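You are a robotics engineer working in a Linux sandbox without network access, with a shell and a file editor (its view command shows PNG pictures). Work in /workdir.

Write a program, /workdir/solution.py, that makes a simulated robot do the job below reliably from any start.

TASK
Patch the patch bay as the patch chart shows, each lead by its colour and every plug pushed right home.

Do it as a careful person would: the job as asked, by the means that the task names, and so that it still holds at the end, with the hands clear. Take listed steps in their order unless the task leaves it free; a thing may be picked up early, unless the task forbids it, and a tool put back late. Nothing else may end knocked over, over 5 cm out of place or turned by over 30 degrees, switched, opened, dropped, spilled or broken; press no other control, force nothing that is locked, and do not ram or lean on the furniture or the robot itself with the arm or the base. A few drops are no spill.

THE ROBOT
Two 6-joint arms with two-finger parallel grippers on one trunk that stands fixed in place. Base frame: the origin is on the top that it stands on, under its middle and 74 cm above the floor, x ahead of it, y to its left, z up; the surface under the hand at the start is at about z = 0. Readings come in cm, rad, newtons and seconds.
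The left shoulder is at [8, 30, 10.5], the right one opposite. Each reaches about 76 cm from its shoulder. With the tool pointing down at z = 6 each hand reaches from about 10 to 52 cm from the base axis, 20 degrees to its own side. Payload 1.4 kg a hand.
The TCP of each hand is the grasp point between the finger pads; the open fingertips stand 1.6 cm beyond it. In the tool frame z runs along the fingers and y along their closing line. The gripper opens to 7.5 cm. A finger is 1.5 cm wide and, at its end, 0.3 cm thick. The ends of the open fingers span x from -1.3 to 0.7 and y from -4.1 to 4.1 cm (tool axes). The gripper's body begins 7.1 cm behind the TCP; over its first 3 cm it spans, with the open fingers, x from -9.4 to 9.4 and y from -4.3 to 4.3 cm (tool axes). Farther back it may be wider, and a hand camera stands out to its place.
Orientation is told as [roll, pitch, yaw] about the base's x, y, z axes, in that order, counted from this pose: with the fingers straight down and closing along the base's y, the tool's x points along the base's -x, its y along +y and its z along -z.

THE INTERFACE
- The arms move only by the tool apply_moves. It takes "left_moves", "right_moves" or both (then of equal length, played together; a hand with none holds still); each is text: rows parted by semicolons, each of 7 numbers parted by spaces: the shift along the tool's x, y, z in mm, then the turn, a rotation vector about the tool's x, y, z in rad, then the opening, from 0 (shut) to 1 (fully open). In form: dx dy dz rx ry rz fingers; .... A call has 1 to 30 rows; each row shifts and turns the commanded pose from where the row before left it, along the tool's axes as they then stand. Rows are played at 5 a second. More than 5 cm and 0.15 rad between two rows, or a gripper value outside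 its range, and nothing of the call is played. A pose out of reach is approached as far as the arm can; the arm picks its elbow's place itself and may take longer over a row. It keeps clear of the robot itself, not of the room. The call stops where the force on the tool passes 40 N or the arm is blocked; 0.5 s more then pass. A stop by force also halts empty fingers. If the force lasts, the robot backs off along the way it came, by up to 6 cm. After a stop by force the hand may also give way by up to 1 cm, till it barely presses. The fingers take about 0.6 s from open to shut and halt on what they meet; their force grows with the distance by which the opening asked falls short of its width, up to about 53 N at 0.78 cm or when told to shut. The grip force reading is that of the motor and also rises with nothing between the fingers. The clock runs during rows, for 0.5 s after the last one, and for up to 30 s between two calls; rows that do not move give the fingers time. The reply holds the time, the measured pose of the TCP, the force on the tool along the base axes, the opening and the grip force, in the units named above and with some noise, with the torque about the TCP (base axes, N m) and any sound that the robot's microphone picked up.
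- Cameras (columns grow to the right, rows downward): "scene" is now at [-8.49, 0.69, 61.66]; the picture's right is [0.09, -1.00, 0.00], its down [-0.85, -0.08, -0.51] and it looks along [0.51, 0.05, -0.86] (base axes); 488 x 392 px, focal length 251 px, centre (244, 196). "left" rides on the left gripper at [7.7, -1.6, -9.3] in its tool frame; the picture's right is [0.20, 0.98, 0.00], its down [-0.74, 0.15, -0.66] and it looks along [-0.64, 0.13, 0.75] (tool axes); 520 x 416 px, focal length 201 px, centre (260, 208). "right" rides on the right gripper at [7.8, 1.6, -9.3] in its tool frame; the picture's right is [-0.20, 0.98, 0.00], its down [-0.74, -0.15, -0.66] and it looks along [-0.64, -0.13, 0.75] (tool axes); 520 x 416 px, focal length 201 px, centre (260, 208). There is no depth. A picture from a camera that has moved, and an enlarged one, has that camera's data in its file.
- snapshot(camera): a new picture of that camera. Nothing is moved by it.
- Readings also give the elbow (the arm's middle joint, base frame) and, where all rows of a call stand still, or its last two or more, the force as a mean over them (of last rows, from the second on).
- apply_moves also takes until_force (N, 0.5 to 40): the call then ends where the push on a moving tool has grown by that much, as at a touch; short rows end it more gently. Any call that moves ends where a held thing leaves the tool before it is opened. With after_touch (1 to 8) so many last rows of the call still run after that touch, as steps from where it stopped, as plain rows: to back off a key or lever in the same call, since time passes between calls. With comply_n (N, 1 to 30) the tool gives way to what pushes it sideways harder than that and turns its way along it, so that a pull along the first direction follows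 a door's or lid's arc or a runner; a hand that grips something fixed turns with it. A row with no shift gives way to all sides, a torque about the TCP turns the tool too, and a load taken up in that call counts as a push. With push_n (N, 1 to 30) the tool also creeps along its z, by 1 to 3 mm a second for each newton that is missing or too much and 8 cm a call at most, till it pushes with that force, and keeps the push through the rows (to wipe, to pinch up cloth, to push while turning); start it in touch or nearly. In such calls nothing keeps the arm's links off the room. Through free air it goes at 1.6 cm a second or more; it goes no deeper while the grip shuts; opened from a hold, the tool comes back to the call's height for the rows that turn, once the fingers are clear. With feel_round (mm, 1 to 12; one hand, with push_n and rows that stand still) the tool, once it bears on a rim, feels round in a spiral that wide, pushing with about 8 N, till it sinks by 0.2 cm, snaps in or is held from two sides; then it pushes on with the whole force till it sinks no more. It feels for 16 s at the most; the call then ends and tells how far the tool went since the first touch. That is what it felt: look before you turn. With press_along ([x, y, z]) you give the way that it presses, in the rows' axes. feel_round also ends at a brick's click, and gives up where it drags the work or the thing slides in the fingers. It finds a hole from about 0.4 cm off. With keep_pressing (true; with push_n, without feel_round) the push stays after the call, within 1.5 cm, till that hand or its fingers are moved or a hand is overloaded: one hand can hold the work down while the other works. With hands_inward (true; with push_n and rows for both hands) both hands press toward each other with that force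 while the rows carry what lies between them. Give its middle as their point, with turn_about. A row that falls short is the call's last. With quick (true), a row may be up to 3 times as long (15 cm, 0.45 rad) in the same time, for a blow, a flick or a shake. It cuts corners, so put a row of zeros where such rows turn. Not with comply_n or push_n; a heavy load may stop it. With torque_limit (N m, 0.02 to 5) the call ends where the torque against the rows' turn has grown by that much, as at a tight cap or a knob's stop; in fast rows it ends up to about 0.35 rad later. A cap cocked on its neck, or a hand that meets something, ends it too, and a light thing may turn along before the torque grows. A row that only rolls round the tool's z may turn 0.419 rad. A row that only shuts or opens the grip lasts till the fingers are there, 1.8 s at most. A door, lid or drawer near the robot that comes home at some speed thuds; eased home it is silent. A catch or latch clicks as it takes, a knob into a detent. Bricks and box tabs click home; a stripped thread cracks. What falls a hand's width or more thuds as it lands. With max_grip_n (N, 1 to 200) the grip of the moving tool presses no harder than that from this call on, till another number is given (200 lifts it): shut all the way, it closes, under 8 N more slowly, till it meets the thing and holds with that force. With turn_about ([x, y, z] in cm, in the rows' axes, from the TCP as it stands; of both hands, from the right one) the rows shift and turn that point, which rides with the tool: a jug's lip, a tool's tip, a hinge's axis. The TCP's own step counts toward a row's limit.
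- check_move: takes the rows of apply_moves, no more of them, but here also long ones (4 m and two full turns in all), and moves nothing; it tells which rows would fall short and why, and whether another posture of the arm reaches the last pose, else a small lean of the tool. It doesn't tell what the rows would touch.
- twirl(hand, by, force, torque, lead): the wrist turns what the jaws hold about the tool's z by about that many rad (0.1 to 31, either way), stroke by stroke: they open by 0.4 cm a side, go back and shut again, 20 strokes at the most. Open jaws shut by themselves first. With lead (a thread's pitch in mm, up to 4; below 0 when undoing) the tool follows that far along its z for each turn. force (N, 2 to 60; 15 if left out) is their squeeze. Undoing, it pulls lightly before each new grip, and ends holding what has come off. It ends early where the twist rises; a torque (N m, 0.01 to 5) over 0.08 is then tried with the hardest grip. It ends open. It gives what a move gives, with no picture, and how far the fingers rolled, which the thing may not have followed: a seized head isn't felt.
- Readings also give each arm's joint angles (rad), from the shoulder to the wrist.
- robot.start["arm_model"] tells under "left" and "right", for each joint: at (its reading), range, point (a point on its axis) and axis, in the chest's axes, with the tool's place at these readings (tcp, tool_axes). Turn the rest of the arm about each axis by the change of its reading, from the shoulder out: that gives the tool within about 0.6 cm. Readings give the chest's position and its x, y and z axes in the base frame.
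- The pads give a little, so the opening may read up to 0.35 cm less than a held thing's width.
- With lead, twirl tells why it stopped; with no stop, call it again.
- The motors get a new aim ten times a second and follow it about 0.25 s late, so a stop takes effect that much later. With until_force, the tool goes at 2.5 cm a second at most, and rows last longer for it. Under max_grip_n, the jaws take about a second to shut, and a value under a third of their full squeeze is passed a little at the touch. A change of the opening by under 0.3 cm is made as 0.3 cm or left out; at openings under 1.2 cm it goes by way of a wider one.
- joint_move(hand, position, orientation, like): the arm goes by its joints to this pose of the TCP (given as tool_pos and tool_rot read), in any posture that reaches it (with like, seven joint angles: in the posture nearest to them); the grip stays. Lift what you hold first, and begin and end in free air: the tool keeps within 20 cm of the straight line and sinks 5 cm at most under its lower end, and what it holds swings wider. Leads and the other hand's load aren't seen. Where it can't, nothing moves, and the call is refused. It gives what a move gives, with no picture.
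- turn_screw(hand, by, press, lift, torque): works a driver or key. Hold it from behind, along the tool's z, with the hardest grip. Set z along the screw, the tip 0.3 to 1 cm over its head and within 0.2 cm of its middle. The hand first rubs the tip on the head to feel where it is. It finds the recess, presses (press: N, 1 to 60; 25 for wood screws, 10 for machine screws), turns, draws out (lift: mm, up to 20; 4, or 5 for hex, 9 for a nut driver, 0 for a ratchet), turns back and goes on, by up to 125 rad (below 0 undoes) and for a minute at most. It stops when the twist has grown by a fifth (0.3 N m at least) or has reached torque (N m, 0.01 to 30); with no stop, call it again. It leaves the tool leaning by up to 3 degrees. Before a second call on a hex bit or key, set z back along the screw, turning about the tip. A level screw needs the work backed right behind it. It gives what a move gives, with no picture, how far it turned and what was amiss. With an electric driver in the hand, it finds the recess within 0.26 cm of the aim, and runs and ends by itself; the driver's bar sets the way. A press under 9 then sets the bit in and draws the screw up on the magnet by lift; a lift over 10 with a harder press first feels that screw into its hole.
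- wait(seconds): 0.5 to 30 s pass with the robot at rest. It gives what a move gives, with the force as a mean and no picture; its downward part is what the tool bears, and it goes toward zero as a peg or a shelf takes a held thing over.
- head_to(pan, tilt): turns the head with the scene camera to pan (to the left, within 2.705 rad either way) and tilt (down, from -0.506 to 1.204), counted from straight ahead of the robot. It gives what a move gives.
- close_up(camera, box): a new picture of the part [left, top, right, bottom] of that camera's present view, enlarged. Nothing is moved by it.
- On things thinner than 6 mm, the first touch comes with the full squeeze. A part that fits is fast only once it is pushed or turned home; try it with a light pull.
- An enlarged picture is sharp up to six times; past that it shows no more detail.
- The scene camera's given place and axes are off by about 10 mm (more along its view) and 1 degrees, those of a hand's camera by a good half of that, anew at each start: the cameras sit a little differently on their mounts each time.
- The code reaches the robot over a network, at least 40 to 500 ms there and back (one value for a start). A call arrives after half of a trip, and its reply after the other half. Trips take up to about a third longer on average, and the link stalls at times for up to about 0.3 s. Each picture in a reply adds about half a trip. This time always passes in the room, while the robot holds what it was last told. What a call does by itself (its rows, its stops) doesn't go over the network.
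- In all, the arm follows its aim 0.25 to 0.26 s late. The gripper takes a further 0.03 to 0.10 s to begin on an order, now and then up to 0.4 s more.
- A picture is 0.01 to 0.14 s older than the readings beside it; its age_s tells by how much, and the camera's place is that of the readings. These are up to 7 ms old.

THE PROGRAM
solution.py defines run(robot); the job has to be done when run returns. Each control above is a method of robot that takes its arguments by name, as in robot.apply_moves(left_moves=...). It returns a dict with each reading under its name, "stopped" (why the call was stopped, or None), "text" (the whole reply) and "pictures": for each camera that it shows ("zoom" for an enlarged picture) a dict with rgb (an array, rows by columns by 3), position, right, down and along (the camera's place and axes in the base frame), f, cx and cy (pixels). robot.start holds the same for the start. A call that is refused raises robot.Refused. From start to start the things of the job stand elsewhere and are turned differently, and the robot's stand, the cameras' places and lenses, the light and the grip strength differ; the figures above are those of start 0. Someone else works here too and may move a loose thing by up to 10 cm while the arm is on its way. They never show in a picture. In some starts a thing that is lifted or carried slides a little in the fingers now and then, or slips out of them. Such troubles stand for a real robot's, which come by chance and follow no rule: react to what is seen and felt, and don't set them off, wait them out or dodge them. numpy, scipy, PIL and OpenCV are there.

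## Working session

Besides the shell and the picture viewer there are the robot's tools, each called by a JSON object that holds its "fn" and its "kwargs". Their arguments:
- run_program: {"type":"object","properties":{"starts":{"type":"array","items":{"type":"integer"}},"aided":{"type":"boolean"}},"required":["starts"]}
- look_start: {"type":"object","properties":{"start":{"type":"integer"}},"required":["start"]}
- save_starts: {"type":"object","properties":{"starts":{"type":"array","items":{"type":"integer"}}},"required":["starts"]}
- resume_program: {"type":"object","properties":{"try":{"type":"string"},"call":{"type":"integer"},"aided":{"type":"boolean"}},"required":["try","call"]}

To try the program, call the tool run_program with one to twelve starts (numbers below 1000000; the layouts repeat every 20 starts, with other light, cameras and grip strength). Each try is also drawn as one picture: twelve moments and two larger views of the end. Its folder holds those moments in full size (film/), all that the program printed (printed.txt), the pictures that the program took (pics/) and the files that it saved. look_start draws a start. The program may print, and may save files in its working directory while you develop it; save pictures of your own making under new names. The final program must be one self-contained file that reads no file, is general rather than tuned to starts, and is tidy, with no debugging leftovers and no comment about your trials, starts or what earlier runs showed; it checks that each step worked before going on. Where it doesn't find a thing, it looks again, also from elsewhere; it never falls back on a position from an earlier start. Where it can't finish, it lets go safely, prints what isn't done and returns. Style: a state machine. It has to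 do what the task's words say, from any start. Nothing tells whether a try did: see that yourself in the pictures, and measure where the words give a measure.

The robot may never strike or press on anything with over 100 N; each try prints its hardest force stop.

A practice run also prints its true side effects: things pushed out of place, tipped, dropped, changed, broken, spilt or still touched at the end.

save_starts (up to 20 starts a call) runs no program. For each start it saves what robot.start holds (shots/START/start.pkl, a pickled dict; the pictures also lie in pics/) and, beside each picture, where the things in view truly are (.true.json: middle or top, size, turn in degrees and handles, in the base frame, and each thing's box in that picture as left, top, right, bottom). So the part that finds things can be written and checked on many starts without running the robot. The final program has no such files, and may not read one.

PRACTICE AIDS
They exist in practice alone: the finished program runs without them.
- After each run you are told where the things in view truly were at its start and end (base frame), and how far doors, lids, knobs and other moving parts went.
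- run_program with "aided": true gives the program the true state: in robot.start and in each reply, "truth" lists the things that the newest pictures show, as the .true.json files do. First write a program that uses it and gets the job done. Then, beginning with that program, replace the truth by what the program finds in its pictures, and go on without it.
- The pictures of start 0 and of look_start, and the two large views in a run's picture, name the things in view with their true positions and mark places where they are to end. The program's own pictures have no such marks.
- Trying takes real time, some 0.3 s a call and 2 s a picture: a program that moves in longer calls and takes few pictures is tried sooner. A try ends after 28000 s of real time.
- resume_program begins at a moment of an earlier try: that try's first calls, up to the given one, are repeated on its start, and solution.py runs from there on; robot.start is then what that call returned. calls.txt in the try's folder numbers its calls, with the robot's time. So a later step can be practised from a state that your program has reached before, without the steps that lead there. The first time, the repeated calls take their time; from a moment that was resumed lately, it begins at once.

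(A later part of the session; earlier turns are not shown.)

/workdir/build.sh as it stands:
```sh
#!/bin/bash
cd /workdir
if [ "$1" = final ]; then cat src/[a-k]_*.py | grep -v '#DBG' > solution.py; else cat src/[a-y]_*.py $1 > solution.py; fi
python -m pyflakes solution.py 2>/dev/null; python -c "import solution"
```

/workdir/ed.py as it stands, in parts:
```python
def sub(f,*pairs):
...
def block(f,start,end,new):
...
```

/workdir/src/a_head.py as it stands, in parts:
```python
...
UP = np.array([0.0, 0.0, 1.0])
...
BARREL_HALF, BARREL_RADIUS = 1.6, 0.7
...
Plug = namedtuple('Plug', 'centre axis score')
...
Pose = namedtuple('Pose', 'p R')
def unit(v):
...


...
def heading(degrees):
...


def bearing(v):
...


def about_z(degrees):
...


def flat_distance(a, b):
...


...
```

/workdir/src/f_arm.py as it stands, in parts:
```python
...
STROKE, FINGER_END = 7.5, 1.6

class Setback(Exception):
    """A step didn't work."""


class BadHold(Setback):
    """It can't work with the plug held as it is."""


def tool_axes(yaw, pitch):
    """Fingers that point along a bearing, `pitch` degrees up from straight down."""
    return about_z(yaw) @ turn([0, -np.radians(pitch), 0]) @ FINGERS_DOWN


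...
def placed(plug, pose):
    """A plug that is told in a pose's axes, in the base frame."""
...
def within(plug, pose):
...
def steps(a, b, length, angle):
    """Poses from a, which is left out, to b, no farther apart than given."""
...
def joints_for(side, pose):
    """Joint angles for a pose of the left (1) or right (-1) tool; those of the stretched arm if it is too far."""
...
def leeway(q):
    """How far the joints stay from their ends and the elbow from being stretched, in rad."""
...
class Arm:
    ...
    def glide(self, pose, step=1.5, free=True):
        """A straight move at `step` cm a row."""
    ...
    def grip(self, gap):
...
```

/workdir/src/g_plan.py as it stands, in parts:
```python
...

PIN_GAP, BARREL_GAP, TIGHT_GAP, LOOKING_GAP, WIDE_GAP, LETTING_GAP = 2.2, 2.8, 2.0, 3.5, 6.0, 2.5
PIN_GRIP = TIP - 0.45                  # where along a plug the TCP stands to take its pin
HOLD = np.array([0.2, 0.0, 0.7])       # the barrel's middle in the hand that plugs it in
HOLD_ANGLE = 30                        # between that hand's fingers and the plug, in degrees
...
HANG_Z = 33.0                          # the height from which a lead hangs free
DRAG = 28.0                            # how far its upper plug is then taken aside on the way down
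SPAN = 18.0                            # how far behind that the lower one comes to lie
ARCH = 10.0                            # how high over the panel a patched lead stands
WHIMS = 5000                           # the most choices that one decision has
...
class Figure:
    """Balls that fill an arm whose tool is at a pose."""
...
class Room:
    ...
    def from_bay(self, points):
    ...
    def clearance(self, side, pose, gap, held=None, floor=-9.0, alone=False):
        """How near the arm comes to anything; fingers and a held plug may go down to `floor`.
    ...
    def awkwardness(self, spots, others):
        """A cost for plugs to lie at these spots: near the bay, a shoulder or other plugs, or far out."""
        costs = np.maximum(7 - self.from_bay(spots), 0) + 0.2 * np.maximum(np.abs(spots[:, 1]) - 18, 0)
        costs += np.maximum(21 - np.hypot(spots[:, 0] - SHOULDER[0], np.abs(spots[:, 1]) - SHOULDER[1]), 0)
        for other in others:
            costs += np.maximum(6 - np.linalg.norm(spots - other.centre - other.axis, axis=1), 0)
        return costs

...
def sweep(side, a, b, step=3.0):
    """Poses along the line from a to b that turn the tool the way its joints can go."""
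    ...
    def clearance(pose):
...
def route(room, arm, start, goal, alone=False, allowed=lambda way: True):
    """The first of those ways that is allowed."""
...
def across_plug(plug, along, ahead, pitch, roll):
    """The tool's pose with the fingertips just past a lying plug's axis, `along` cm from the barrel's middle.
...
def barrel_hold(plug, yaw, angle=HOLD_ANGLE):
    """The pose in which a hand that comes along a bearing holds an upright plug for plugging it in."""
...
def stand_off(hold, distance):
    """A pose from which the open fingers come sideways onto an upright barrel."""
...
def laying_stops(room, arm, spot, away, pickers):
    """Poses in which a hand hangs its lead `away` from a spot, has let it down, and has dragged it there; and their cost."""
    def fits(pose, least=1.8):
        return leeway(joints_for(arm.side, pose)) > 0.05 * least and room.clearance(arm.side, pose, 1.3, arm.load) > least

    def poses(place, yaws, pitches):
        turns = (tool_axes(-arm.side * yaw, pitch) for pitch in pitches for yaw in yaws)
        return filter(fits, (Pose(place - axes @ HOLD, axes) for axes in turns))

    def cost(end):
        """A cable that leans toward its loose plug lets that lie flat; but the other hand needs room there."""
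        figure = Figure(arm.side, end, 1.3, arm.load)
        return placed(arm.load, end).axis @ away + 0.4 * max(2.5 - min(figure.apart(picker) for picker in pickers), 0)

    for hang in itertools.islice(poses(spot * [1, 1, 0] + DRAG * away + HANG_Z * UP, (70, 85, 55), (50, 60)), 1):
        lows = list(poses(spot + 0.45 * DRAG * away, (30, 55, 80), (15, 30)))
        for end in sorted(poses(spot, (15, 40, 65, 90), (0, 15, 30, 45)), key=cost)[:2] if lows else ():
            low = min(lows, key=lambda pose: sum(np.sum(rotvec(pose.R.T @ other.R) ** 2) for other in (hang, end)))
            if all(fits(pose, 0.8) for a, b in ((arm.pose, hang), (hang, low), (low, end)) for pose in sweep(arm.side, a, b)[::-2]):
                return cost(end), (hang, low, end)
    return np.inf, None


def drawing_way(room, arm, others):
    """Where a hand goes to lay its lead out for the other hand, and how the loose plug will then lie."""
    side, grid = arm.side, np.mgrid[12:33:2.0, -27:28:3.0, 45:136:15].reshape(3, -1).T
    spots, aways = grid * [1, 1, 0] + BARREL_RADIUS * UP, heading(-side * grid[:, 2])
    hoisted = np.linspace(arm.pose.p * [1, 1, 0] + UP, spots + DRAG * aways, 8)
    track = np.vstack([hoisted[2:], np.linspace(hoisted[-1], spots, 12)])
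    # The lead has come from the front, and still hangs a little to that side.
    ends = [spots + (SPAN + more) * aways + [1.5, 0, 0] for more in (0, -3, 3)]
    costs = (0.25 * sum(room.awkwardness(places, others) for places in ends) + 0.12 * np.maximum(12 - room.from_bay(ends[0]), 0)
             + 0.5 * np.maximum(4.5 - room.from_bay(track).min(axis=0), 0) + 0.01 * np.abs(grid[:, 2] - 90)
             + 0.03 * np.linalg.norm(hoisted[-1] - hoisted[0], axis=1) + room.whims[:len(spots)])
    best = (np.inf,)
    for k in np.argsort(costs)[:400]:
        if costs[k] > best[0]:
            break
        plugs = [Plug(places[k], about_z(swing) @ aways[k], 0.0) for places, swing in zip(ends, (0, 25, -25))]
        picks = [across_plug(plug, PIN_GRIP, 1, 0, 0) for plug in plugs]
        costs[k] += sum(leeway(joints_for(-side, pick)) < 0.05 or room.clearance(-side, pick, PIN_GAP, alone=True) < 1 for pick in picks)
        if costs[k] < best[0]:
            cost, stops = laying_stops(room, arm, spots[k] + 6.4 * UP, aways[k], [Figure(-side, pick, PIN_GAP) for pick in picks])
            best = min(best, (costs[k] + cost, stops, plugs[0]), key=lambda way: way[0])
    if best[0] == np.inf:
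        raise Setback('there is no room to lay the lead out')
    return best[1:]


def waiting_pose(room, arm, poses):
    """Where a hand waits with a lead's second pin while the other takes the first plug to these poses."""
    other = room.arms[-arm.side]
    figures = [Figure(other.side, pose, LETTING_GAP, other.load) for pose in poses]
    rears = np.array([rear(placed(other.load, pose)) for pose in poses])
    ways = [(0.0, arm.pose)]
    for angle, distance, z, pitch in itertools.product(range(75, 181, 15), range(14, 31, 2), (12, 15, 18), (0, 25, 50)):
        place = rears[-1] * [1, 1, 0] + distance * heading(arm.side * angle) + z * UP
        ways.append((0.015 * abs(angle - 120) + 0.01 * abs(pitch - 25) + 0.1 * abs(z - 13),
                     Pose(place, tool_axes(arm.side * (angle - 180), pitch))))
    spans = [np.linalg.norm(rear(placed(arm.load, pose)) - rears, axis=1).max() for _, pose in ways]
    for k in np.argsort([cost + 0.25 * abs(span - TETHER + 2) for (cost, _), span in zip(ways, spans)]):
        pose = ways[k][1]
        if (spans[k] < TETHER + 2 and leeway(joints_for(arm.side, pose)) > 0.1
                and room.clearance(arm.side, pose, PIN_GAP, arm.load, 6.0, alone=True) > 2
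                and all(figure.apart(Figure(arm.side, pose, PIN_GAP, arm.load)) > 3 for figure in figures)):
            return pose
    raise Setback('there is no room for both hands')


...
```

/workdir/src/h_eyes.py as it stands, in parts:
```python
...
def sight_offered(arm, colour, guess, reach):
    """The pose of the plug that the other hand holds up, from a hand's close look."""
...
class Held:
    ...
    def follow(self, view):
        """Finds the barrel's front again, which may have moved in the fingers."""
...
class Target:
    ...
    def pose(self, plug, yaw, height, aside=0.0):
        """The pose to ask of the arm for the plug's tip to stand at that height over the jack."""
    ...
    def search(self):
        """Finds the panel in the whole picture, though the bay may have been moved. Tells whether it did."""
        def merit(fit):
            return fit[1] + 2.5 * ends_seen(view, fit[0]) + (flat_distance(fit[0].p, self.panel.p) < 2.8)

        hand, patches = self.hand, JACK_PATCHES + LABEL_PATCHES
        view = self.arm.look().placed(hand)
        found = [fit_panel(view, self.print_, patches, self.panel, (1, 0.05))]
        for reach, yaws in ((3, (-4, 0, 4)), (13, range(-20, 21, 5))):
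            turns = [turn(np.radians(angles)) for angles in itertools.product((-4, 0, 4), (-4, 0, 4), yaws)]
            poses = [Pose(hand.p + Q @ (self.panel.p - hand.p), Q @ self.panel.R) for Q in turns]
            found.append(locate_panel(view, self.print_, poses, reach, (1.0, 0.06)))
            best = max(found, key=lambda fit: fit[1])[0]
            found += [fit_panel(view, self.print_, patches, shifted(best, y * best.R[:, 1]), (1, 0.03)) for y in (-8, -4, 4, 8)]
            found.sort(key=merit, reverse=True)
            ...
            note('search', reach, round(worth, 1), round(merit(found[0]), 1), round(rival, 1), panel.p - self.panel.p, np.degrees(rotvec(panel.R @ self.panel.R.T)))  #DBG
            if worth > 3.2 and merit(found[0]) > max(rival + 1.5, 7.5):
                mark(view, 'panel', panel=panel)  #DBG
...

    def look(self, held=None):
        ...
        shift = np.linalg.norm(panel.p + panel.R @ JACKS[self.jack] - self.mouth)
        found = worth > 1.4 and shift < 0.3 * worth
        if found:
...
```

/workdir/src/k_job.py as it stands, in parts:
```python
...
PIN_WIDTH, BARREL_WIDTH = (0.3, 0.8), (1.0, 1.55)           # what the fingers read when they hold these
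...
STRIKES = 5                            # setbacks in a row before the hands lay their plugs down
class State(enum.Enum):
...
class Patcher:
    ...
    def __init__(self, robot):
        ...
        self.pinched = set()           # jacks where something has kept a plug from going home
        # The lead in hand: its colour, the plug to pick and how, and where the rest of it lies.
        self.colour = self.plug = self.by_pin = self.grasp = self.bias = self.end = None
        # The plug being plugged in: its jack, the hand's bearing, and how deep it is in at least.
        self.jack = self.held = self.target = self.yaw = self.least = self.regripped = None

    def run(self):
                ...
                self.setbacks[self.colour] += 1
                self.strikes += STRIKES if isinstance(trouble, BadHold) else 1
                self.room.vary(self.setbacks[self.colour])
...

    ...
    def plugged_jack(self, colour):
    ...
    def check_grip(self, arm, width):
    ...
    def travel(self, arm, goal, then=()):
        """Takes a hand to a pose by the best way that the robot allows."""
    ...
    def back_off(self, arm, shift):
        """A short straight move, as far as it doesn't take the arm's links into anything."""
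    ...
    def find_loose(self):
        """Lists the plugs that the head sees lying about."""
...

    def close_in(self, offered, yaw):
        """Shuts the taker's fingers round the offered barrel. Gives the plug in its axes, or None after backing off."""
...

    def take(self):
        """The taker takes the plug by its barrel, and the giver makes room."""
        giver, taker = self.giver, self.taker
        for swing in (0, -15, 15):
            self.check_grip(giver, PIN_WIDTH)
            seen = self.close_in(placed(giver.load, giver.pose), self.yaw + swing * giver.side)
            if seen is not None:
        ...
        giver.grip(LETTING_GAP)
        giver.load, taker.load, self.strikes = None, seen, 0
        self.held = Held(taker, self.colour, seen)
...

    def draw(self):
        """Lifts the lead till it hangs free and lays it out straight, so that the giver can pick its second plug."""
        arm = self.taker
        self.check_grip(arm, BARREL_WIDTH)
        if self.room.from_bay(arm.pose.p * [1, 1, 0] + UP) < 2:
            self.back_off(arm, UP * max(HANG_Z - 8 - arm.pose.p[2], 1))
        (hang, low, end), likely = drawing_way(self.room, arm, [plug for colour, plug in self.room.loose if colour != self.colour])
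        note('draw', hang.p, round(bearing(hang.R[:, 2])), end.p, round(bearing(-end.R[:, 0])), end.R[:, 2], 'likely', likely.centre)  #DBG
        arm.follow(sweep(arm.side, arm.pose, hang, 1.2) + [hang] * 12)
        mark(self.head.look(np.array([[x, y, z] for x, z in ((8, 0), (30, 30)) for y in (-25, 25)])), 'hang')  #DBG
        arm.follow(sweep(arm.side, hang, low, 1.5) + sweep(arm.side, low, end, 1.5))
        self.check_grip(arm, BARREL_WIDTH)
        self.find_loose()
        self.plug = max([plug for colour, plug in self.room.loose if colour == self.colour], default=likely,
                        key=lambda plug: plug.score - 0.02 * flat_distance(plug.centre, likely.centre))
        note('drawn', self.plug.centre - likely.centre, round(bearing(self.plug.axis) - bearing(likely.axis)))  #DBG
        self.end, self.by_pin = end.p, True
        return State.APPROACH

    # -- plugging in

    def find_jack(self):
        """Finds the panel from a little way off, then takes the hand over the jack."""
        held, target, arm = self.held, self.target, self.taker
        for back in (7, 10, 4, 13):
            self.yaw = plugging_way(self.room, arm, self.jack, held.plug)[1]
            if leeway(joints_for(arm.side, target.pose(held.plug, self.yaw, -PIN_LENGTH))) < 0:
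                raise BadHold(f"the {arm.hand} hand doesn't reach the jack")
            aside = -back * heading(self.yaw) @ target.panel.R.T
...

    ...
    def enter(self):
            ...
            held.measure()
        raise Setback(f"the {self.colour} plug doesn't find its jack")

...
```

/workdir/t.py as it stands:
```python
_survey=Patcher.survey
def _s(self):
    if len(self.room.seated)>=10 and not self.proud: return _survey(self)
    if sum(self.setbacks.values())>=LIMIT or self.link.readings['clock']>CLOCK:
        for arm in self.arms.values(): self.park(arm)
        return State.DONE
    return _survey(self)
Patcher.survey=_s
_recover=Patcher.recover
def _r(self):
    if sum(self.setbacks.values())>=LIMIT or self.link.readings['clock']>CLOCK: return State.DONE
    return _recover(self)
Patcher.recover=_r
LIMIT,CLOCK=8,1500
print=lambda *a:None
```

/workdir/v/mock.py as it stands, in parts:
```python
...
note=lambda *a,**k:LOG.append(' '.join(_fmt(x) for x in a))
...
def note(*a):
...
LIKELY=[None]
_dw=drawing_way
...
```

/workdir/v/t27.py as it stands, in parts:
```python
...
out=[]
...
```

View /workdir/v/a.png

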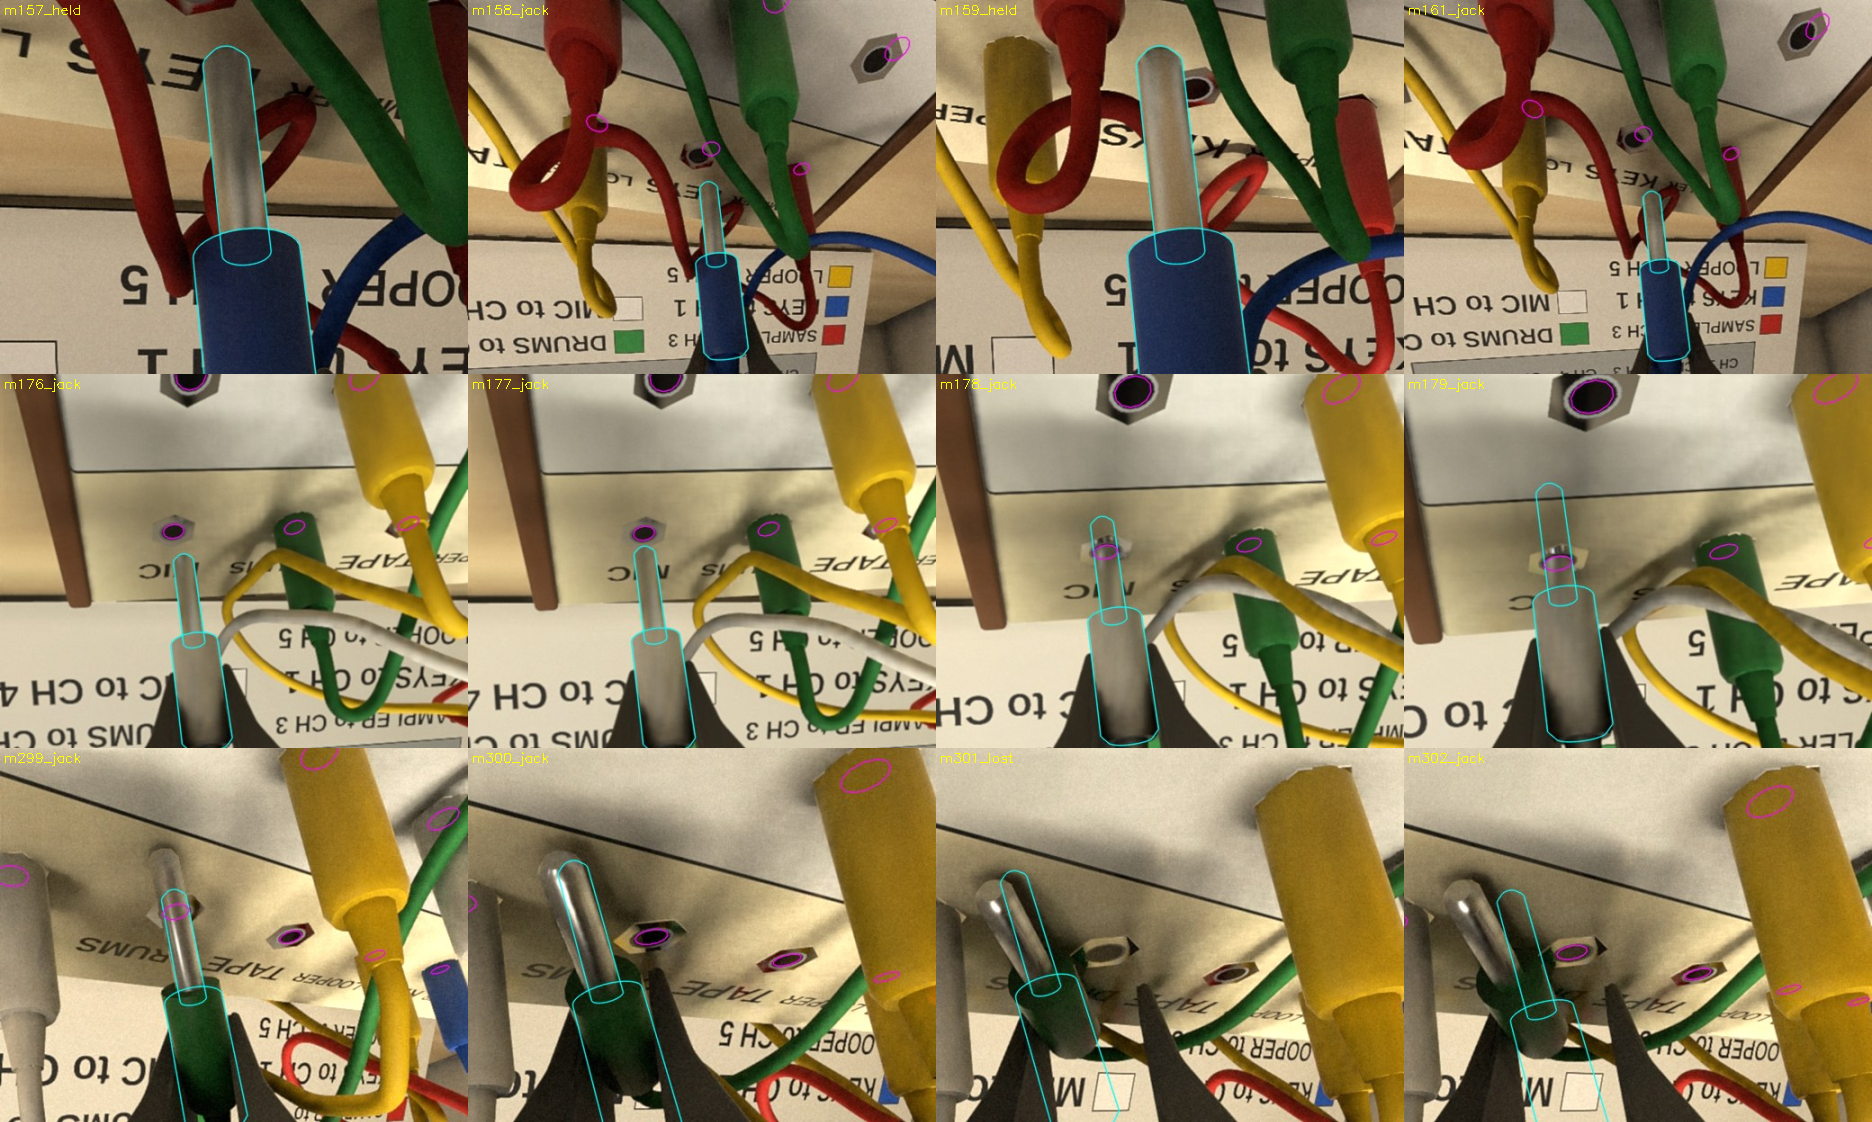

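```bash
cd /workdir && cat > /tmp/e1.py <<'EOF'
from ed import *
sub('h_eyes.py','max(rival + 1.5, 7.5)','max(rival + 1.5, 7)',
    'found = worth > 1.4 and shift < 0.3 * worth','found = worth > 1.3 and shift < 0.25 + 0.3 * worth')
block('f_arm.py','class Setback(Exception):','def tool_axes','''class Setback(Exception):
    """A step didn't work. Its `strikes` tell how little use it is to try again with the plugs held as they are."""

    def __init__(self, message, strikes=1):
        super().__init__(message)
        self.strikes = strikes


''')
sub('g_plan.py',
"""        \"\"\"A cost for plugs to lie at these spots: near the bay, a shoulder or other plugs, or far out.\"\"\"
        costs = np.maximum(7 - self.from_bay(spots), 0) + 0.2 * np.maximum(np.abs(spots[:, 1]) - 18, 0)
""",
"""        \"\"\"A cost for plugs to lie at these spots: near the bay, the mast, a shoulder or other plugs, or far out.\"\"\"
        costs = np.maximum(7 - self.from_bay(spots), 0) + 0.2 * np.maximum(np.abs(spots[:, 1]) - 18, 0)
        costs += np.maximum(13 - np.hypot(spots[:, 0], spots[:, 1]), 0) + np.maximum(8 - spots[:, 0], 0)
""",
"for a, b in ((arm.pose, hang), (hang, low), (low, end))","for a, b in ((hang, low), (low, end))",
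"ARCH = 10.0 ","""# How far from there it may land, as (along the lead, across it, turned by), and how much each case counts.
SCATTER, SCATTER_WEIGHTS = np.array([(0, 0, 0), (-2, 5, 20), (-2, -5, -20), (5, 0, 0)]), np.array([0.35, 0.25, 0.25, 0.15])
ARCH = 10.0 """)
block('g_plan.py','def drawing_way(','def waiting_pose','''def drawing_way(room, arm, others, last):
    """Where a hand goes to lay its lead out for the other hand, and the axes of the laid lead.

    `last` is how the loose plug lay in those axes the last time, if at all: a lead keeps its bend.
    """
    side, grid = arm.side, np.mgrid[12:35:2.0, -30:31:3.0, 45:136:15].reshape(3, -1).T
    spots, aways = grid * [1, 1, 0] + BARREL_RADIUS * UP, heading(-side * grid[:, 2])
    hoisted = np.linspace(arm.pose.p * [1, 1, 0] + UP, spots + DRAG * aways, 8)
    dragged = room.from_bay(np.linspace(hoisted[-1], spots, 12)).min(axis=0)
    landings = SCATTER + (SPAN, 0, 0) if last is None else 0.5 * SCATTER + (*last.centre[:2], bearing(last.axis))
    ends = [spots + along * aways + across * np.cross(UP, aways) for along, across, _ in landings]
    costs = (SCATTER_WEIGHTS @ [room.awkwardness(places, others) for places in ends] + 0.1 * np.maximum(12 - room.from_bay(ends[0]), 0)
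             + 0.5 * np.maximum(4.5 - np.minimum(room.from_bay(hoisted[2:]).min(axis=0), dragged), 0) + 0.01 * np.abs(grid[:, 2] - 90)
             + 0.03 * np.linalg.norm(hoisted[-1] - hoisted[0], axis=1) + room.whims[:len(spots)])
    best = (np.inf,)
    for k in [k for k in np.argsort(costs) if dragged[k] > 1.5][:400]:
        if costs[k] > best[0]:
            break
        picks = [across_plug(Plug(places[k], about_z(swing) @ aways[k], 0.0), PIN_GRIP, 1, 0, 0) for places, swing in zip(ends, landings[:, 2])]
        misses = [leeway(joints_for(-side, pick)) < 0.05 or room.clearance(-side, pick, PIN_GAP, alone=True) < 0.8 for pick in picks]
        costs[k] += (5 if last is None else 10) * SCATTER_WEIGHTS @ misses
        if costs[k] < best[0]:
            cost, stops = laying_stops(room, arm, spots[k] + 6.4 * UP, aways[k], [Figure(-side, pick, PIN_GAP) for pick in picks])
            best = min(best, (costs[k] + cost, stops, Pose(spots[k], about_z(bearing(aways[k])))), key=lambda way: way[0])
    return best[1:]


''')
block('k_job.py','    def draw(self):','    # -- plugging in','''    def draw(self):
        """Lifts the lead till it hangs free and lays it out straight, so that the giver can pick its second plug."""
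        arm = self.taker
        self.check_grip(arm, BARREL_WIDTH)
        if self.room.from_bay(arm.pose.p * [1, 1, 0] + UP) < 2:
            self.back_off(arm, UP * max(HANG_Z - 8 - arm.pose.p[2], 1))
        last = within(self.plug, self.laid) if self.laid and self.plug.score else None
        way = drawing_way(self.room, arm, [plug for colour, plug in self.room.loose if colour != self.colour], last)
        if not way:
            return State.AIM
        (hang, low, end), laid = way
        likely = placed(last or Plug(SPAN * heading(0), heading(0), 0.0), laid)._replace(score=0.0)
        note('draw', hang.p, round(bearing(hang.R[:, 2])), end.p, round(bearing(-end.R[:, 0])), end.R[:, 2], 'likely', likely.centre, last is not None)  #DBG
        hoist = [arm.pose, *route(self.room, arm, arm.pose, hang)]
        arm.follow([pose for a, b in zip(hoist, hoist[1:]) for pose in steps(a, b, 1.6, 0.12)] + [hang] * 12)
        arm.follow(sweep(arm.side, hang, low, 1.5) + sweep(arm.side, low, end, 1.5))
        self.check_grip(arm, BARREL_WIDTH)
        self.find_loose()
        self.plug = max([plug for colour, plug in self.room.loose if colour == self.colour], default=likely,
                        key=lambda plug: plug.score - 0.02 * flat_distance(plug.centre, likely.centre))
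        note('drawn', self.plug.centre - likely.centre, round(bearing(self.plug.axis) - bearing(likely.axis)), within(self.plug, laid).centre)  #DBG
        self.end, self.by_pin, self.laid = end.p, True, laid
        return State.APPROACH

''')
block('k_job.py','    def close_in(self','    def take(self):','''    def close_in(self, yaw):
        """Shuts the taker's fingers round the offered barrel. Gives the plug in its axes, or None after backing off."""
        taker, offered = self.taker, placed(self.giver.load, self.giver.pose)
        plug = offered._replace(centre=offered.centre + self.discord[taker.side])
        goal = planned = barrel_hold(plug, yaw)
        # Wide fingers pass a cable that leans aside, but would take in one that hangs down again.
        taker.opening, gap = 1.0, LOOKING_GAP if self.plugged_jack(self.colour) is None else WIDE_GAP
        self.travel(taker, stand_off(planned, 5))
        for look, distance in enumerate((2.2, 0, 0, 0, 0)):
            plug = sight_offered(taker, self.colour, plug._replace(axis=unit(plug.axis + offered.axis)), 1.0 if look else 2.8)
            if plug is None:
                break
            if look == 1:
                self.discord[taker.side] += 0.6 * (plug.centre - offered.centre - self.discord[taker.side])
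            taker.opening = gap / STROKE
            seen = within(plug, taker.pose)
            note('offer', *seen[:2])  #DBG
            if np.all(np.abs(seen.centre - HOLD) < np.array([0.35, 0.3, 0.3]) + 0.1 * max(look - 2, 0)):
                taker.grip(0)
                if BARREL_WIDTH[0] < taker.gap < BARREL_WIDTH[1]:
                    return seen._replace(centre=seen.centre * [1, 0, 1], axis=unit(seen.axis * [1, 0, 1]))
                note('NOTE gap', taker.gap)  #DBG
                taker.grip(gap)
                break
            if look > 2 and np.linalg.norm(taker.pose.p - goal.p) > 0.9:
                note('NOTE stalled')  #DBG
                break
            x, _, z = within(plug, planned).axis
            hold = barrel_hold(plug, yaw, np.clip(np.degrees(np.arctan2(x, z)), HOLD_ANGLE - 5, HOLD_ANGLE + 6))
            goal = stand_off(hold, distance)
            taker.glide(goal, 1.0)
        taker.glide(stand_off(planned, 5), 1.5)
        return None

''')
sub('k_job.py',
"self.close_in(placed(giver.load, giver.pose), self.yaw + swing * giver.side)","self.close_in(self.yaw + swing * giver.side)",
"for swing in (0, -15, 15):","for swing in (0, 15, -15):",
"giver.load, taker.load, self.strikes = None, seen, 0","giver.load, taker.load, self.laid, self.strikes = None, seen, None, 0",
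"self.strikes += STRIKES if isinstance(trouble, BadHold) else 1","self.strikes += getattr(trouble, 'strikes', 1)",
"""raise BadHold(f"the {arm.hand} hand doesn't reach the jack")""","""raise Setback(f"the {arm.hand} hand doesn't reach the jack", STRIKES)""",
"""plug doesn't find its jack")""","""plug doesn't find its jack", 3)""",
"""        # The lead in hand: its colour, the plug to pick and how, and where the rest of it lies.
        self.colour = self.plug = self.by_pin = self.grasp = self.bias = self.end = None
""","""        self.discord = {side: np.zeros(3) for side in self.arms}   # how far a taker finds a plug from where its giver reads it
        # The lead in hand: its colour, the plug to pick and how, where the rest of it lies and how it was laid out.
        self.colour = self.plug = self.by_pin = self.grasp = self.bias = self.end = self.laid = None
""")
sub('g_plan.py',"2.2, 2.8, 2.0, 3.5, 6.0, 2.5","2.2, 2.8, 2.0, 3.5, 5.0, 2.5")
EOF
PYTHONPATH=. python /tmp/e1.py; grep -n "WIDE_GAP\|BadHold" src/*.py; cat v/t27.py; cat v/mock.py
```

```text
src/g_plan.py:3:PIN_GAP, BARREL_GAP, TIGHT_GAP, LOOKING_GAP, WIDE_GAP, LETTING_GAP = 2.2, 2.8, 2.0, 3.5, 5.0, 2.5
src/k_job.py:445:        taker.opening, gap = 1.0, LOOKING_GAP if self.plugged_jack(self.colour) is None else WIDE_GAP
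exec(open('/workdir/v/dev.py').read())
class A: pass
out=[]
for n in range(20):
    f='/workdir/v/bay%d.pkl'%n
    if not os.path.exists(f):
        st=pickle.load(open(f'shots/{n}/start.pkl','rb')); pic=st['pictures']['scene']; v=View(pic,white_balance(pic))
        pickle.dump(tuple(level_pose(search_panel(v,blank_print(),[Pose(np.array([32, 0, PANEL_Z]), about_z(a)) for a in range(-45, 46, 3)],16)[0])),open(f,'wb'))
    bay=Pose(*pickle.load(open(f,'rb'))); yaw=bearing(bay.R[:,0])
    st=pickle.load(open(f'shots/{n}/start.pkl','rb')); pic=st['pictures']['scene']; v=View(pic,white_balance(pic)); E=[(42,0),(-60,0)]
    for side in (1,-1):
        T=A(); T.side=-side; G=A(); G.side=side; G.pose=parked(side); G.gap=T.gap=1.3; G.load=None; T.load=HELD; T.pose=parked(-side)
        room=Room({side:G,-side:T}); room.edges=E; room.board=Pose(np.array([57.,0,13.5]),turn([0,.45,0]))
        room.bay=bay
        held=Plug(np.array([-PIN_GRIP,0,0.9]),np.array([1.,0,0]),1)
        t0=time.time(); m=meeting(room,side,held,np.array([35,25*side,0]),False); T.pose=barrel_hold(placed(held,m.give),m.yaw); end=m.give.p*[1,1,0]+0.7*UP; t1=time.time()
        try:
            (h,low,p),b=drawing_way(room,T,[]); e=b.centre; t2=time.time()
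            cl=[min(room.clearance(T.side,x,1.3,HELD) for x in w) for w in (sweep(T.side,T.pose,h,1),sweep(T.side,h,low,1.5),sweep(T.side,low,p,1.5))]
            print(n,side,'bay',room.bay.p[:2].round(0),round(yaw),'hang',h.p.round(0),round(bearing(h.R[:,2])),'low',round(bearing(-low.R[:,0])),round(np.degrees(np.arccos(-low.R[2,2]))),'end',p.p.round(0),round(bearing(-p.R[:,0])),round(np.degrees(np.arccos(-p.R[2,2]))),'B',e[:2].round(0),round(float(room.from_bay(e)),1),np.round(cl,1),'%.1f'%(t2-t1))
        except Setback as x: print(n,side,x)
"""dry run of the state machine: kinematic robot, perception replaced by a toy world"""
exec(open('/workdir/v/dev.py').read())
import random
LOG=[]
note=lambda *a,**k:LOG.append(' '.join(_fmt(x) for x in a))
mark=note_move=lambda *a,**k:None
class Refused(Exception): pass
class Mock:
    Refused=Refused
    def __init__(s,n,seed,fail):
        s.start=pickle.load(open('/workdir/shots/%d/start.pkl'%n,'rb')); s.r=dict(s.start); s.r['text']=''; s.r['stopped']=None; s.rnd=random.Random(seed); s.fail=fail; s.pose={}
        for h in('left','right'): s.pose[h]=Pose(np.array(s.r[h+'_tool_pos']),Rotation.from_euler('xyz',s.r[h+'_tool_rot']).as_matrix()@FINGERS_DOWN)
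        s.J=None
    def bad(s): return s.rnd.random()<s.fail
    def apply_moves(s,**k):
        s.r=dict(s.r); n={len(t.split(';')) for t in k.values()}; assert len(n)==1; s.r['clock']+=0.2*n.pop()+0.7
        for key,text in k.items():
            h=key[:-6]; p,R=s.pose[h]; rows=np.array([[float(x) for x in r.split()] for r in text.split(';')]); assert len(rows)<=30
            for r in rows:
                assert np.linalg.norm(r[:3])<=50 and np.linalg.norm(r[3:6])<=0.15 and 0<=r[6]<=1
                p=p+R@r[:3]/10; R=R@turn(r[3:6])
                if h=='left':
                    b=Figure(1,Pose(p,R),2.0).body; w=(42-b[:,1]-b[:,3]).min()
                    if w<0.8: WALL[STATE[0],round(w)]+=1
            s.pose[h]=Pose(p,R)
            s.r[h+'_tool_pos']=list(p); s.r[h+'_tool_rot']=list(Rotation.from_matrix(R@FINGERS_DOWN).as_euler('xyz'))
            J=s.J; want=rows[-1,6]*7.5
            if want>0: s.r[h+'_finger_gap']=want
            elif s.r[h+'_finger_gap']>1.7: s.r[h+'_finger_gap']=0.0 if s.bad() else 0.5 if J.giver.hand==h and J.by_pin and STATE[0]=='PICK' else 1.25
        s.r['text']='' if s.bad() or s.bad() or s.bad() else 'snap' if STATE[0]=='PRESS' else ''; s.r['stopped']='the force' if s.rnd.random()<s.fail/10 else None
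        return s.r
    def check_move(s,**k): return {'text':'' if s.bad() else 'every row is in reach'}
    def head_to(s,**k): return s.r
    def joint_move(s,**k): raise Refused('no')
    def snapshot(s,camera): return {'pictures':s.start['pictures']}
    def close_up(s,camera,box): return {'pictures':{'zoom':s.start['pictures'][camera]}}
STATE=['']
def note(*a):
    if a[0]=='=====': STATE[0]=a[1]; SEEN[a[1]]+=1
    LOG.append(' '.join(_fmt(x) for x in a))
SEEN=Counter(); WALL=Counter(); table_edge=lambda v,s:(42,0) if s>0 else (-90,0)
calibrate=lambda arm:True
_in_step=in_step
STAT=[]
LIKELY=[None]
_dw=drawing_way
def drawing_way(*a):
    r=_dw(*a); LIKELY[0]=r[1]; return r
def in_step(ways):
    w=_in_step(ways); (a,pa),(b,pb)=w.items()
    ap=min(Figure(a.side,x,1.3,a.load).apart(Figure(b.side,y,1.3,b.load)) for x,y in zip(pa,pb))
    sp=max(np.linalg.norm(rear(placed(a.load,x))-rear(placed(b.load,y))) for x,y in zip(pa,pb))
    note('instep',len(pa),ap,sp); STAT.append((ap,sp)); return w
def go(n,seed,fail):
    global lying_plugs,sight_lying,sight_offered,match_patches
    m=Mock(n,seed,fail); J=m.J=Patcher(m)
    T=json.load(open(glob.glob('/workdir/shots/%d/pics/*scene*.true.json'%n)[0]))['things']
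    P=[(t['name'].split()[0],Plug(np.array(t['centre'])-1.05*heading(ang(t)),heading(ang(t)),0.9)) for t in T if t['name'].endswith(' plug')]
    def lp(view,room,colour,near=None,reach=np.inf):
        L=[p for c,p in P if c==colour]
        if colour==J.colour and J.taker.load is not None: L=[LIKELY[0]._replace(score=0.9)]
        return [] if m.bad() else L
    lying_plugs=lp
    sight_lying=lambda arm,c,g:None if m.bad() else g
    sight_offered=lambda arm,c,g,r:None if m.bad() else g
    def fb(self,print_,patches,last=None):
        f='/workdir/v/bay%d.pkl'%n
        if not os.path.exists(f):
            poses = [Pose(np.array([32, 0, PANEL_Z]), about_z(a)) for a in range(-45, 46, 3)]
            pickle.dump(tuple(level_pose(search_panel(self.look(), blank_print(), poses, 16)[0])),open(f,'wb'))
        return Pose(*pickle.load(open(f,'rb'))),self.lens
    Head.find_bay=fb
    match_patches=lambda *a:(0,0,np.array([0.9 if m.rnd.random()<0.01 else 0.1]))
    Head.read_chart=lambda self:({'red':(0,2),'blue':(1,0),'yellow':(2,4),'green':(4,1),'white':(5,3)},Pose(np.array([58.,0,13.5]),turn([0,.45,0])))
    def meas(self): self.views=[1]; self.seen=True
    Held.measure=meas
    Target.search=lambda self:not m.bad()
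    def look(self,held=None):
        if held: held.seen=not m.bad()
        return not m.bad()
    Target.look=look
    J.run(); open('/tmp/mock%d.log'%n,'w').write('\n'.join(LOG)); LOG.clear(); return m.r['clock']
def ang(t):
    a=[v for k,v in t.items() if 'turn' in k or 'yaw' in k][0]-90
    return a if np.cos(np.radians(a))<0 else a+180
if __name__=='__main__':
    print_=print
    for n in eval(sys.argv[1]):
        out=[]; print=lambda *a:out.append(' '.join(map(str,a))); t=time.time()
        c=go(n,n,float(sys.argv[2])); print_(n,round(c),'%.0fs'%(time.time()-t),out[-1][:150], Counter(o[:60] for o in out[1:-1]).most_common(4))
    print_(SEEN); print_('wall',WALL); print_(np.percentile(STAT,[0,5,50,95,100],axis=0).T)
```

```bash
cd /workdir && python - <<'EOF'
s=open('v/t27.py').read()
s=s.replace("(h,low,p),b=drawing_way(room,T,[]); e=b.centre;","(h,low,p),b=drawing_way(room,T,[],None if len(sys.argv)<2 else Plug(np.array([*eval(sys.argv[1]),0.]),heading(20),1)); e=b.p+b.R@[*(eval(sys.argv[1]) if len(sys.argv)>1 else (SPAN,0)),0];").replace("except Setback as x","except (Setback,ValueError) as x")
open('v/t27.py','w').write(s)
s=open('v/mock.py').read()
s=s.replace("r=_dw(*a); LIKELY[0]=r[1]; return r","r=_dw(*a); LIKELY[0]=r and placed(Plug(np.array([SPAN,6.,0]),heading(10),1),r[1]); return r")
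open('v/mock.py','w').write(s)
EOF
(python v/t27.py > /tmp/a.txt &) ; python v/t27.py "18,-9" > /tmp/b.txt; sleep 20; cat /tmp/a.txt; echo; cut -c1-130 /tmp/b.txt | head -20
```

```text
0 1 bay [38.  0.] 0 hang [20.  4. 34.] 70 low 80 30 end [ 20. -24.   8.] 90 45 B [20. -6.] 11.5 [7.3 4.  1.8] 0.6
0 -1 bay [38.  0.] 0 hang [20. -7. 34.] -70 low -80 15 end [20. 21.  8.] -90 45 B [20.  3.] 11.5 [6.1 4.1 1.9] 0.5
1 1 bay [39. -4.] -6 hang [20. 10. 34.] 70 low 80 30 end [ 20. -18.   8.] 90 45 B [20.  0.] 12.2 [6.7 7.  3.8] 0.7
1 -1 bay [39. -4.] -6 hang [20. -7. 34.] -70 low -80 15 end [20. 21.  8.] -90 45 B [20.  3.] 12.5 [6.1 4.1 1.9] 0.3
2 1 bay [35. -1.] 9 hang [18.  7. 34.] 70 low 80 30 end [ 18. -21.   8.] 90 30 B [18. -3.] 10.1 [5.7 4.5 2. ] 0.7
2 -1 bay [35. -1.] 9 hang [ 16. -19.  34.] -70 low -55 30 end [16.  9.  8.] -15 15 B [16. -9.] 13.0 [2.7 1.1 2.4] 0.5
3 1 bay [38. -0.] 12 hang [20.  4. 34.] 70 low 80 30 end [ 20. -24.   8.] 90 45 B [20. -6.] 12.5 [6.4 4.  1.8] 0.4
3 -1 bay [38. -0.] 12 hang [ 17. -12.  34.] -70 low -80 30 end [24. 15.  8.] -90 45 B [19. -2.] 12.4 [3.3 3.7 1.9] 1.1
4 1 bay [36. -5.] -9 hang [18. 13. 34.] 70 low 80 30 end [ 18. -15.   8.] 90 45 B [18.  3.] 12.1 [4.5 4.7 1.8] 0.3
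4 -1 bay [36. -5.] -9 hang [20. -7. 34.] -70 low -80 15 end [20. 21.  8.] -90 45 B [20.  3.] 10.1 [6.1 4.1 1.9] 0.8
5 1 bay [31. -1.] -3 hang [13.  9. 34.] 85 low 80 30 end [ 20. -18.   8.] 90 45 B [15. -1.] 9.2 [2.1 2.  3.2] 0.6
5 -1 bay [31. -1.] -3 hang [ 16. -19.  34.] -70 low -55 30 end [16.  9.  8.] -15 15 B [16. -9.] 8.1 [2.7 1.1 2.4] 1.0
6 1 bay [25. 10.] 15 hang [16. -6. 34.] 70 low 80 30 end [ 30. -30.   8.] 65 45 B [ 21. -14.] 9.5 [5.3 5.7 4.5] 0.6
6 -1 bay [25. 10.] 15 hang [ 14. -19.  34.] -70 low -80 30 end [14.  9.  8.] -15 15 B [14. -9.] 9.2 [2.8 1.3 2.2] 0.6
7 1 bay [39.  0.] -15 hang [18. 13. 34.] 70 low 80 30 end [ 18. -15.   8.] 90 45 B [18.  3.] 13.8 [4.5 4.7 1.8] 0.6
7 -1 bay [39.  0.] -15 hang [20. -7. 34.] -70 low -80 15 end [20. 21.  8.] -90 45 B [20.  3.] 11.9 [6.1 4.1 1.9] 0.3
8 1 bay [37.  1.] 9 hang [20.  4. 34.] 70 low 80 30 end [ 20. -24.   8.] 90 45 B [20. -6.] 11.3 [6.4 4.  1.8] 0.4
8 -1 bay [37.  1.] 9 hang [ 17. -15.  34.] -70 low -80 30 end [24. 12.  8.] -90 45 B [19. -5.] 11.9 [3.5 3.6 2. ] 1.2
9 1 bay [29.  7.] 12 hang [16. -6. 34.] 70 low 80 30 end [ 30. -30.   8.] 65 45 B [ 21. -14.] 8.4 [5.3 5.7 4.5] 0.7
9 -1 bay [29.  7.] 12 hang [ 16. -19.  34.] -70 low -55 30 end [16.  9.  8.] -15 15 B [16. -9.] 9.8 [2.7 1.1 2.4] 0.2
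10 1 bay [30.  1.] -6 hang [16. 19. 34.] 70 low 80 30 end [16. -9.  8.] 90 45 B [16.  9.] 8.4 [2.7 3.2 2.4] 0.4
10 -1 bay [30.  1.] -6 hang [15. -6. 34.] -70 low -80 15 end [22. 21.  8.] -90 45 B [17.  4.] 6.5 [2.5 2.6 2.3] 1.0
11 1 bay [30.  0.] -18 hang [16. 19. 34.] 70 low 80 30 end [16. -9.  8.] 90 45 B [16.  9.] 9.5 [2.7 3.2 2.4] 0.1
11 -1 bay [30.  0.] -18 hang [15. -6. 34.] -70 low -80 15 end [22. 21.  8.] -90 45 B [17.  4.] 6.6 [2.5 2.6 2.3] 0.9
12 1 bay [33.  3.] 6 hang [15.  3. 34.] 70 low 80 30 end [ 22. -24.   8.] 90 45 B [17. -7.] 10.1 [2.  2.3 3. ] 0.7
12 -1 bay [33.  3.] 6 hang [ 16. -19.  34.] -70 low -55 30 end [16.  9.  8.] -15 15 B [16. -9.] 11.7 [2.7 1.1 2.4] 0.3
13 1 bay [31. -0.] -3 hang [16. 19. 34.] 70 low 80 30 end [16. -9.  8.] 90 45 B [16.  9.] 8.5 [2.7 3.2 2.4] 0.6
13 -1 bay [31. -0.] -3 hang [ 16. -19.  34.] -70 low -55 30 end [16.  9.  8.] -15 15 B [16. -9.] 7.6 [2.7 1.1 2.4] 1.0
14 1 bay [33. -1.] 15 hang [14. -3. 34.] 70 low 80 30 end [ 28. -27.   8.] 90 45 B [ 19. -11.] 9.6 [2.2 2.8 4.5] 0.7
14 -1 bay [33. -1.] 15 hang [ 16. -19.  34.] -70 low -55 30 end [16.  9.  8.] -15 15 B [16. -9.] 11.8 [2.7 1.1 2.4] 0.2
15 1 bay [29. -6.] -6 hang [16. 19. 34.] 70 low 80 30 end [16. -9.  8.] 90 45 B [16.  9.] 7.4 [2.7 3.2 2.4] 0.5
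15 -1 bay [29. -6.] -6 hang [15. -6. 34.] -70 low -80 15 end [22. 21.  8.] -90 45 B [17.  4.] 5.5 [2.5 2.6 2.3] 1.2
16 1 bay [31. -3.] 0 hang [16. 19. 34.] 70 low 80 30 end [16. -9.  8.] 90 45 B [16.  9.] 8.5 [2.7 3.2 2.4] 0.7
16 -1 bay [31. -3.] 0 hang [ 16. -19.  34.] -70 low -55 30 end [16.  9.  8.] -15 15 B [16. -9.] 8.5 [2.7 1.1 2.4] 0.9
17 1 bay [29.  2.] 6 hang [13.  9. 34.] 85 low 80 30 end [ 20. -18.   8.] 90 45 B [15. -1.] 6.7 [2.2 2.  3.2] 0.8
17 -1 bay [29.  2.] 6 hang [ 16. -19.  34.] -70 low -55 30 end [16.  9.  8.] -15 15 B [16. -9.] 6.9 [2.7 1.1 2.4] 0.4
18 1 bay [34.  2.] 15 hang [14. -0. 34.] 85 low 80 30 end [ 28. -24.   8.] 90 45 B [19. -8.] 10.0 [2.1 2.6 4.5] 0.8
18 -1 bay [34.  2.] 15 hang [ 16. -19.  34.] -70 low -55 30 end [16.  9.  8.] -15 15 B [16. -9.] 13.1 [2.7 1.1 2.4] 0.3
19 1 bay [36. -1.] 12 hang [20.  4. 34.] 70 low 80 30 end [ 20. -24.   8.] 90 45 B [20. -6.] 10.0 [6.4 4.  1.8] 0.6
19 -1 bay [36. -1.] 12 hang [ 18. -19.  34.] -70 low -55 30 end [18.  9.  8.] -15 15 B [18. -9.] 12.6 [2.2 3.  3.8] 0.8

0 1 bay [38.  0.] 0 hang [12. 10. 34.] 85 low 30 15 end [ 12. -18.   8.] 40 15 B [21. -0.] 10.5 [2.1 0.9 1.8] 0.1
0 -1 bay [38.  0.] 0 hang [21. -6. 34.] -70 low -80 30 end [28. 21.  8.] -65 0 B [15.  6.] 16.9 [6.  2.5 3.6] 0.6
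1 1 bay [39. -4.] -6 hang [12. 10. 34.] 85 low 30 15 end [ 12. -18.   8.] 40 15 B [21. -0.] 11.2 [2.1 0.9 1.8] 0.1
1 -1 bay [39. -4.] -6 hang [21. -6. 34.] -70 low -80 30 end [28. 21.  8.] -65 0 B [15.  6.] 18.2 [6.  2.5 3.6] 0.8
2 1 bay [35. -1.] 9 hang [  8. -11.  34.] 70 low 80 30 end [ 28. -30.   8.] 65 45 B [ 22. -11.] 7.7 [2.7 2.2 3.1] 0.5
2 -1 bay [35. -1.] 9 hang [ 25. -15.  34.] -70 low -30 30 end [18. 12.  8.] -15 0 B [14. -8.] 14.8 [6.6 3.6 3.9] 0.2
3 1 bay [38. -0.] 12 hang [  8. -11.  34.] 70 low 80 30 end [ 28. -30.   8.] 65 45 B [ 22. -11.] 12.0 [2.7 2.2 3.1] 0.3
3 -1 bay [38. -0.] 12 hang [24. -7. 34.] -70 low -80 30 end [24. 21.  8.] -90 45 B [15.  3.] 15.6 [6.4 2.8 2.7] 0.4
4 1 bay [36. -5.] -9 hang [12. 10. 34.] 85 low 30 15 end [ 12. -18.   8.] 40 15 B [21. -0.] 8.7 [2.1 0.9 1.8] 0.3
4 -1 bay [36. -5.] -9 hang [21. -6. 34.] -70 low -80 30 end [28. 21.  8.] -65 0 B [15.  6.] 15.9 [6.  2.5 3.6] 0.3
5 1 bay [31. -1.] -3 hang [  8. -11.  34.] 70 low 80 30 end [ 28. -30.   8.] 65 45 B [ 22. -11.] 2.3 [2.7 2.2 3.1] 1.3
5 -1 bay [31. -1.] -3 hang [22. -1. 34.] -70 low -55 15 end [22. 27.  8.] -40 0 B [13.  9.] 12.0 [4.2 1.2 2.3] 0.1
6 1 bay [25. 10.] 15 hang [18. -6. 34.] 70 low 80 30 end [ 32. -30.   8.] 90 30 B [ 31. -10.] 7.0 [7.1 7.4 8. ] 0.3
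6 -1 bay [25. 10.] 15 hang [ 21. -18.  34.] -70 low -55 30 end [14.  9.  8.] -15 0 B [ 10. -11.] 13.6 [3.7 3.2 2.7] 0.1
7 1 bay [39.  0.] -15 hang [14. 19. 34.] 70 low 80 30 end [14. -9.  8.] 15 30 B [23.  9.] 10.6 [2.8 1.3 2.4] 0.1
7 -1 bay [39.  0.] -15 hang [21. -6. 34.] -70 low -80 30 end [28. 21.  8.] -65 0 B [15.  6.] 17.8 [6.  2.5 3.6] 0.7
8 1 bay [37.  1.] 9 hang [  8. -11.  34.] 70 low 80 30 end [ 28. -30.   8.] 65 45 B [ 22. -11.] 10.5 [2.7 2.2 3.1] 0.3
8 -1 bay [37.  1.] 9 hang [24. -7. 34.] -70 low -80 30 end [24. 21.  8.] -90 45 B [15.  3.] 14.9 [6.4 2.8 2.7] 0.4
9 1 bay [29.  7.] 12 hang [  8. -11.  34.] 70 low 80 30 end [ 28. -30.   8.] 65 45 B [ 22. -11.] 5.3 [2.7 2.2 3.1] 0.7
9 -1 bay [29.  7.] 12 hang [ 23. -15.  34.] -70 low -30 30 end [16. 12.  8.] -15 0 B [12. -8.] 13.5 [6.6 1.9 2.2] 0.0
```

```bash
cd /workdir && sed -i 's/np.mgrid\[12:35:2.0, -30:31:3.0, 45:136:15\]/np.mgrid[12:33:2.0, -27:28:3.0, 45:136:15]/' src/g_plan.py && (python v/mock.py "[1,4]" 0.1 > /tmp/a.txt 2>&1 &) ; python v/mock.py "[13,15]" 0.1; sleep 15; cat /tmp/a.txt; sed -i 's/^LIMIT,CLOCK=.*/LIMIT,CLOCK=14,1800/' t.py; ./build.sh t.py
```

```text
13 823 27s All leads are patched. [("PICK: the blue plug isn't under the hand", 2), ("PICK: the green plug isn't under the hand", 2), ('TAKE: a move was cut short: the force', 1), ('APPROACH: the yellow plug lies where the right hand cannot t', 1)]
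15 1056 36s All leads are patched. [('APPROACH: the yellow plug lies where the right hand cannot t', 11), ('APPROACH: the green plug lies where the right hand cannot ta', 2), ('TAKE: a move was cut short: the force', 1), ('PICK: a move was cut short: the force', 1)]
Counter({'APPROACH': 43, 'PICK': 28, 'DRAW': 26, 'OFFER': 23, 'TAKE': 23, 'RECOVER': 23, 'AIM': 20, 'ENTER': 20, 'PRESS': 20, 'RELEASE': 20, 'SURVEY': 19, 'SET_UP': 2, 'FREE': 1, 'SHIFT': 1})
wall Counter()
[[ 1.38  2.6   8.53 11.13 11.16]
 [17.42 17.68 19.13 20.31 20.44]]
1 1633 32s Not done: green in back jack 5, green in front jack 2 [('APPROACH: a move was cut short: the force', 3), ('The red plug has come out of its jack.', 3), ("PICK: the green plug isn't under the hand", 3), ('RECOVER: a move was cut short: the force', 2)]
4 776 17s All leads are patched. [("PICK: the yellow plug isn't under the hand", 1), ("TAKE: the right hand doesn't get round the blue plug", 1), ("PICK: the blue plug isn't under the hand", 1), ('OFFER: a move was cut short: the force', 1)]
Counter({'APPROACH': 54, 'PICK': 51, 'SURVEY': 45, 'OFFER': 28, 'PRESS': 28, 'AIM': 27, 'ENTER': 27, 'RELEASE': 27, 'TAKE': 26, 'SHIFT': 21, 'DRAW': 15, 'RECOVER': 15, 'REVISIT': 4, 'REGRIP': 4, 'PULL': 3, 'SET_UP': 2, 'FREE': 2})
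wall Counter()
[[ 1.12  1.66  7.92 11.02 11.35]
 [18.08 18.27 19.   25.92 26.16]]
```

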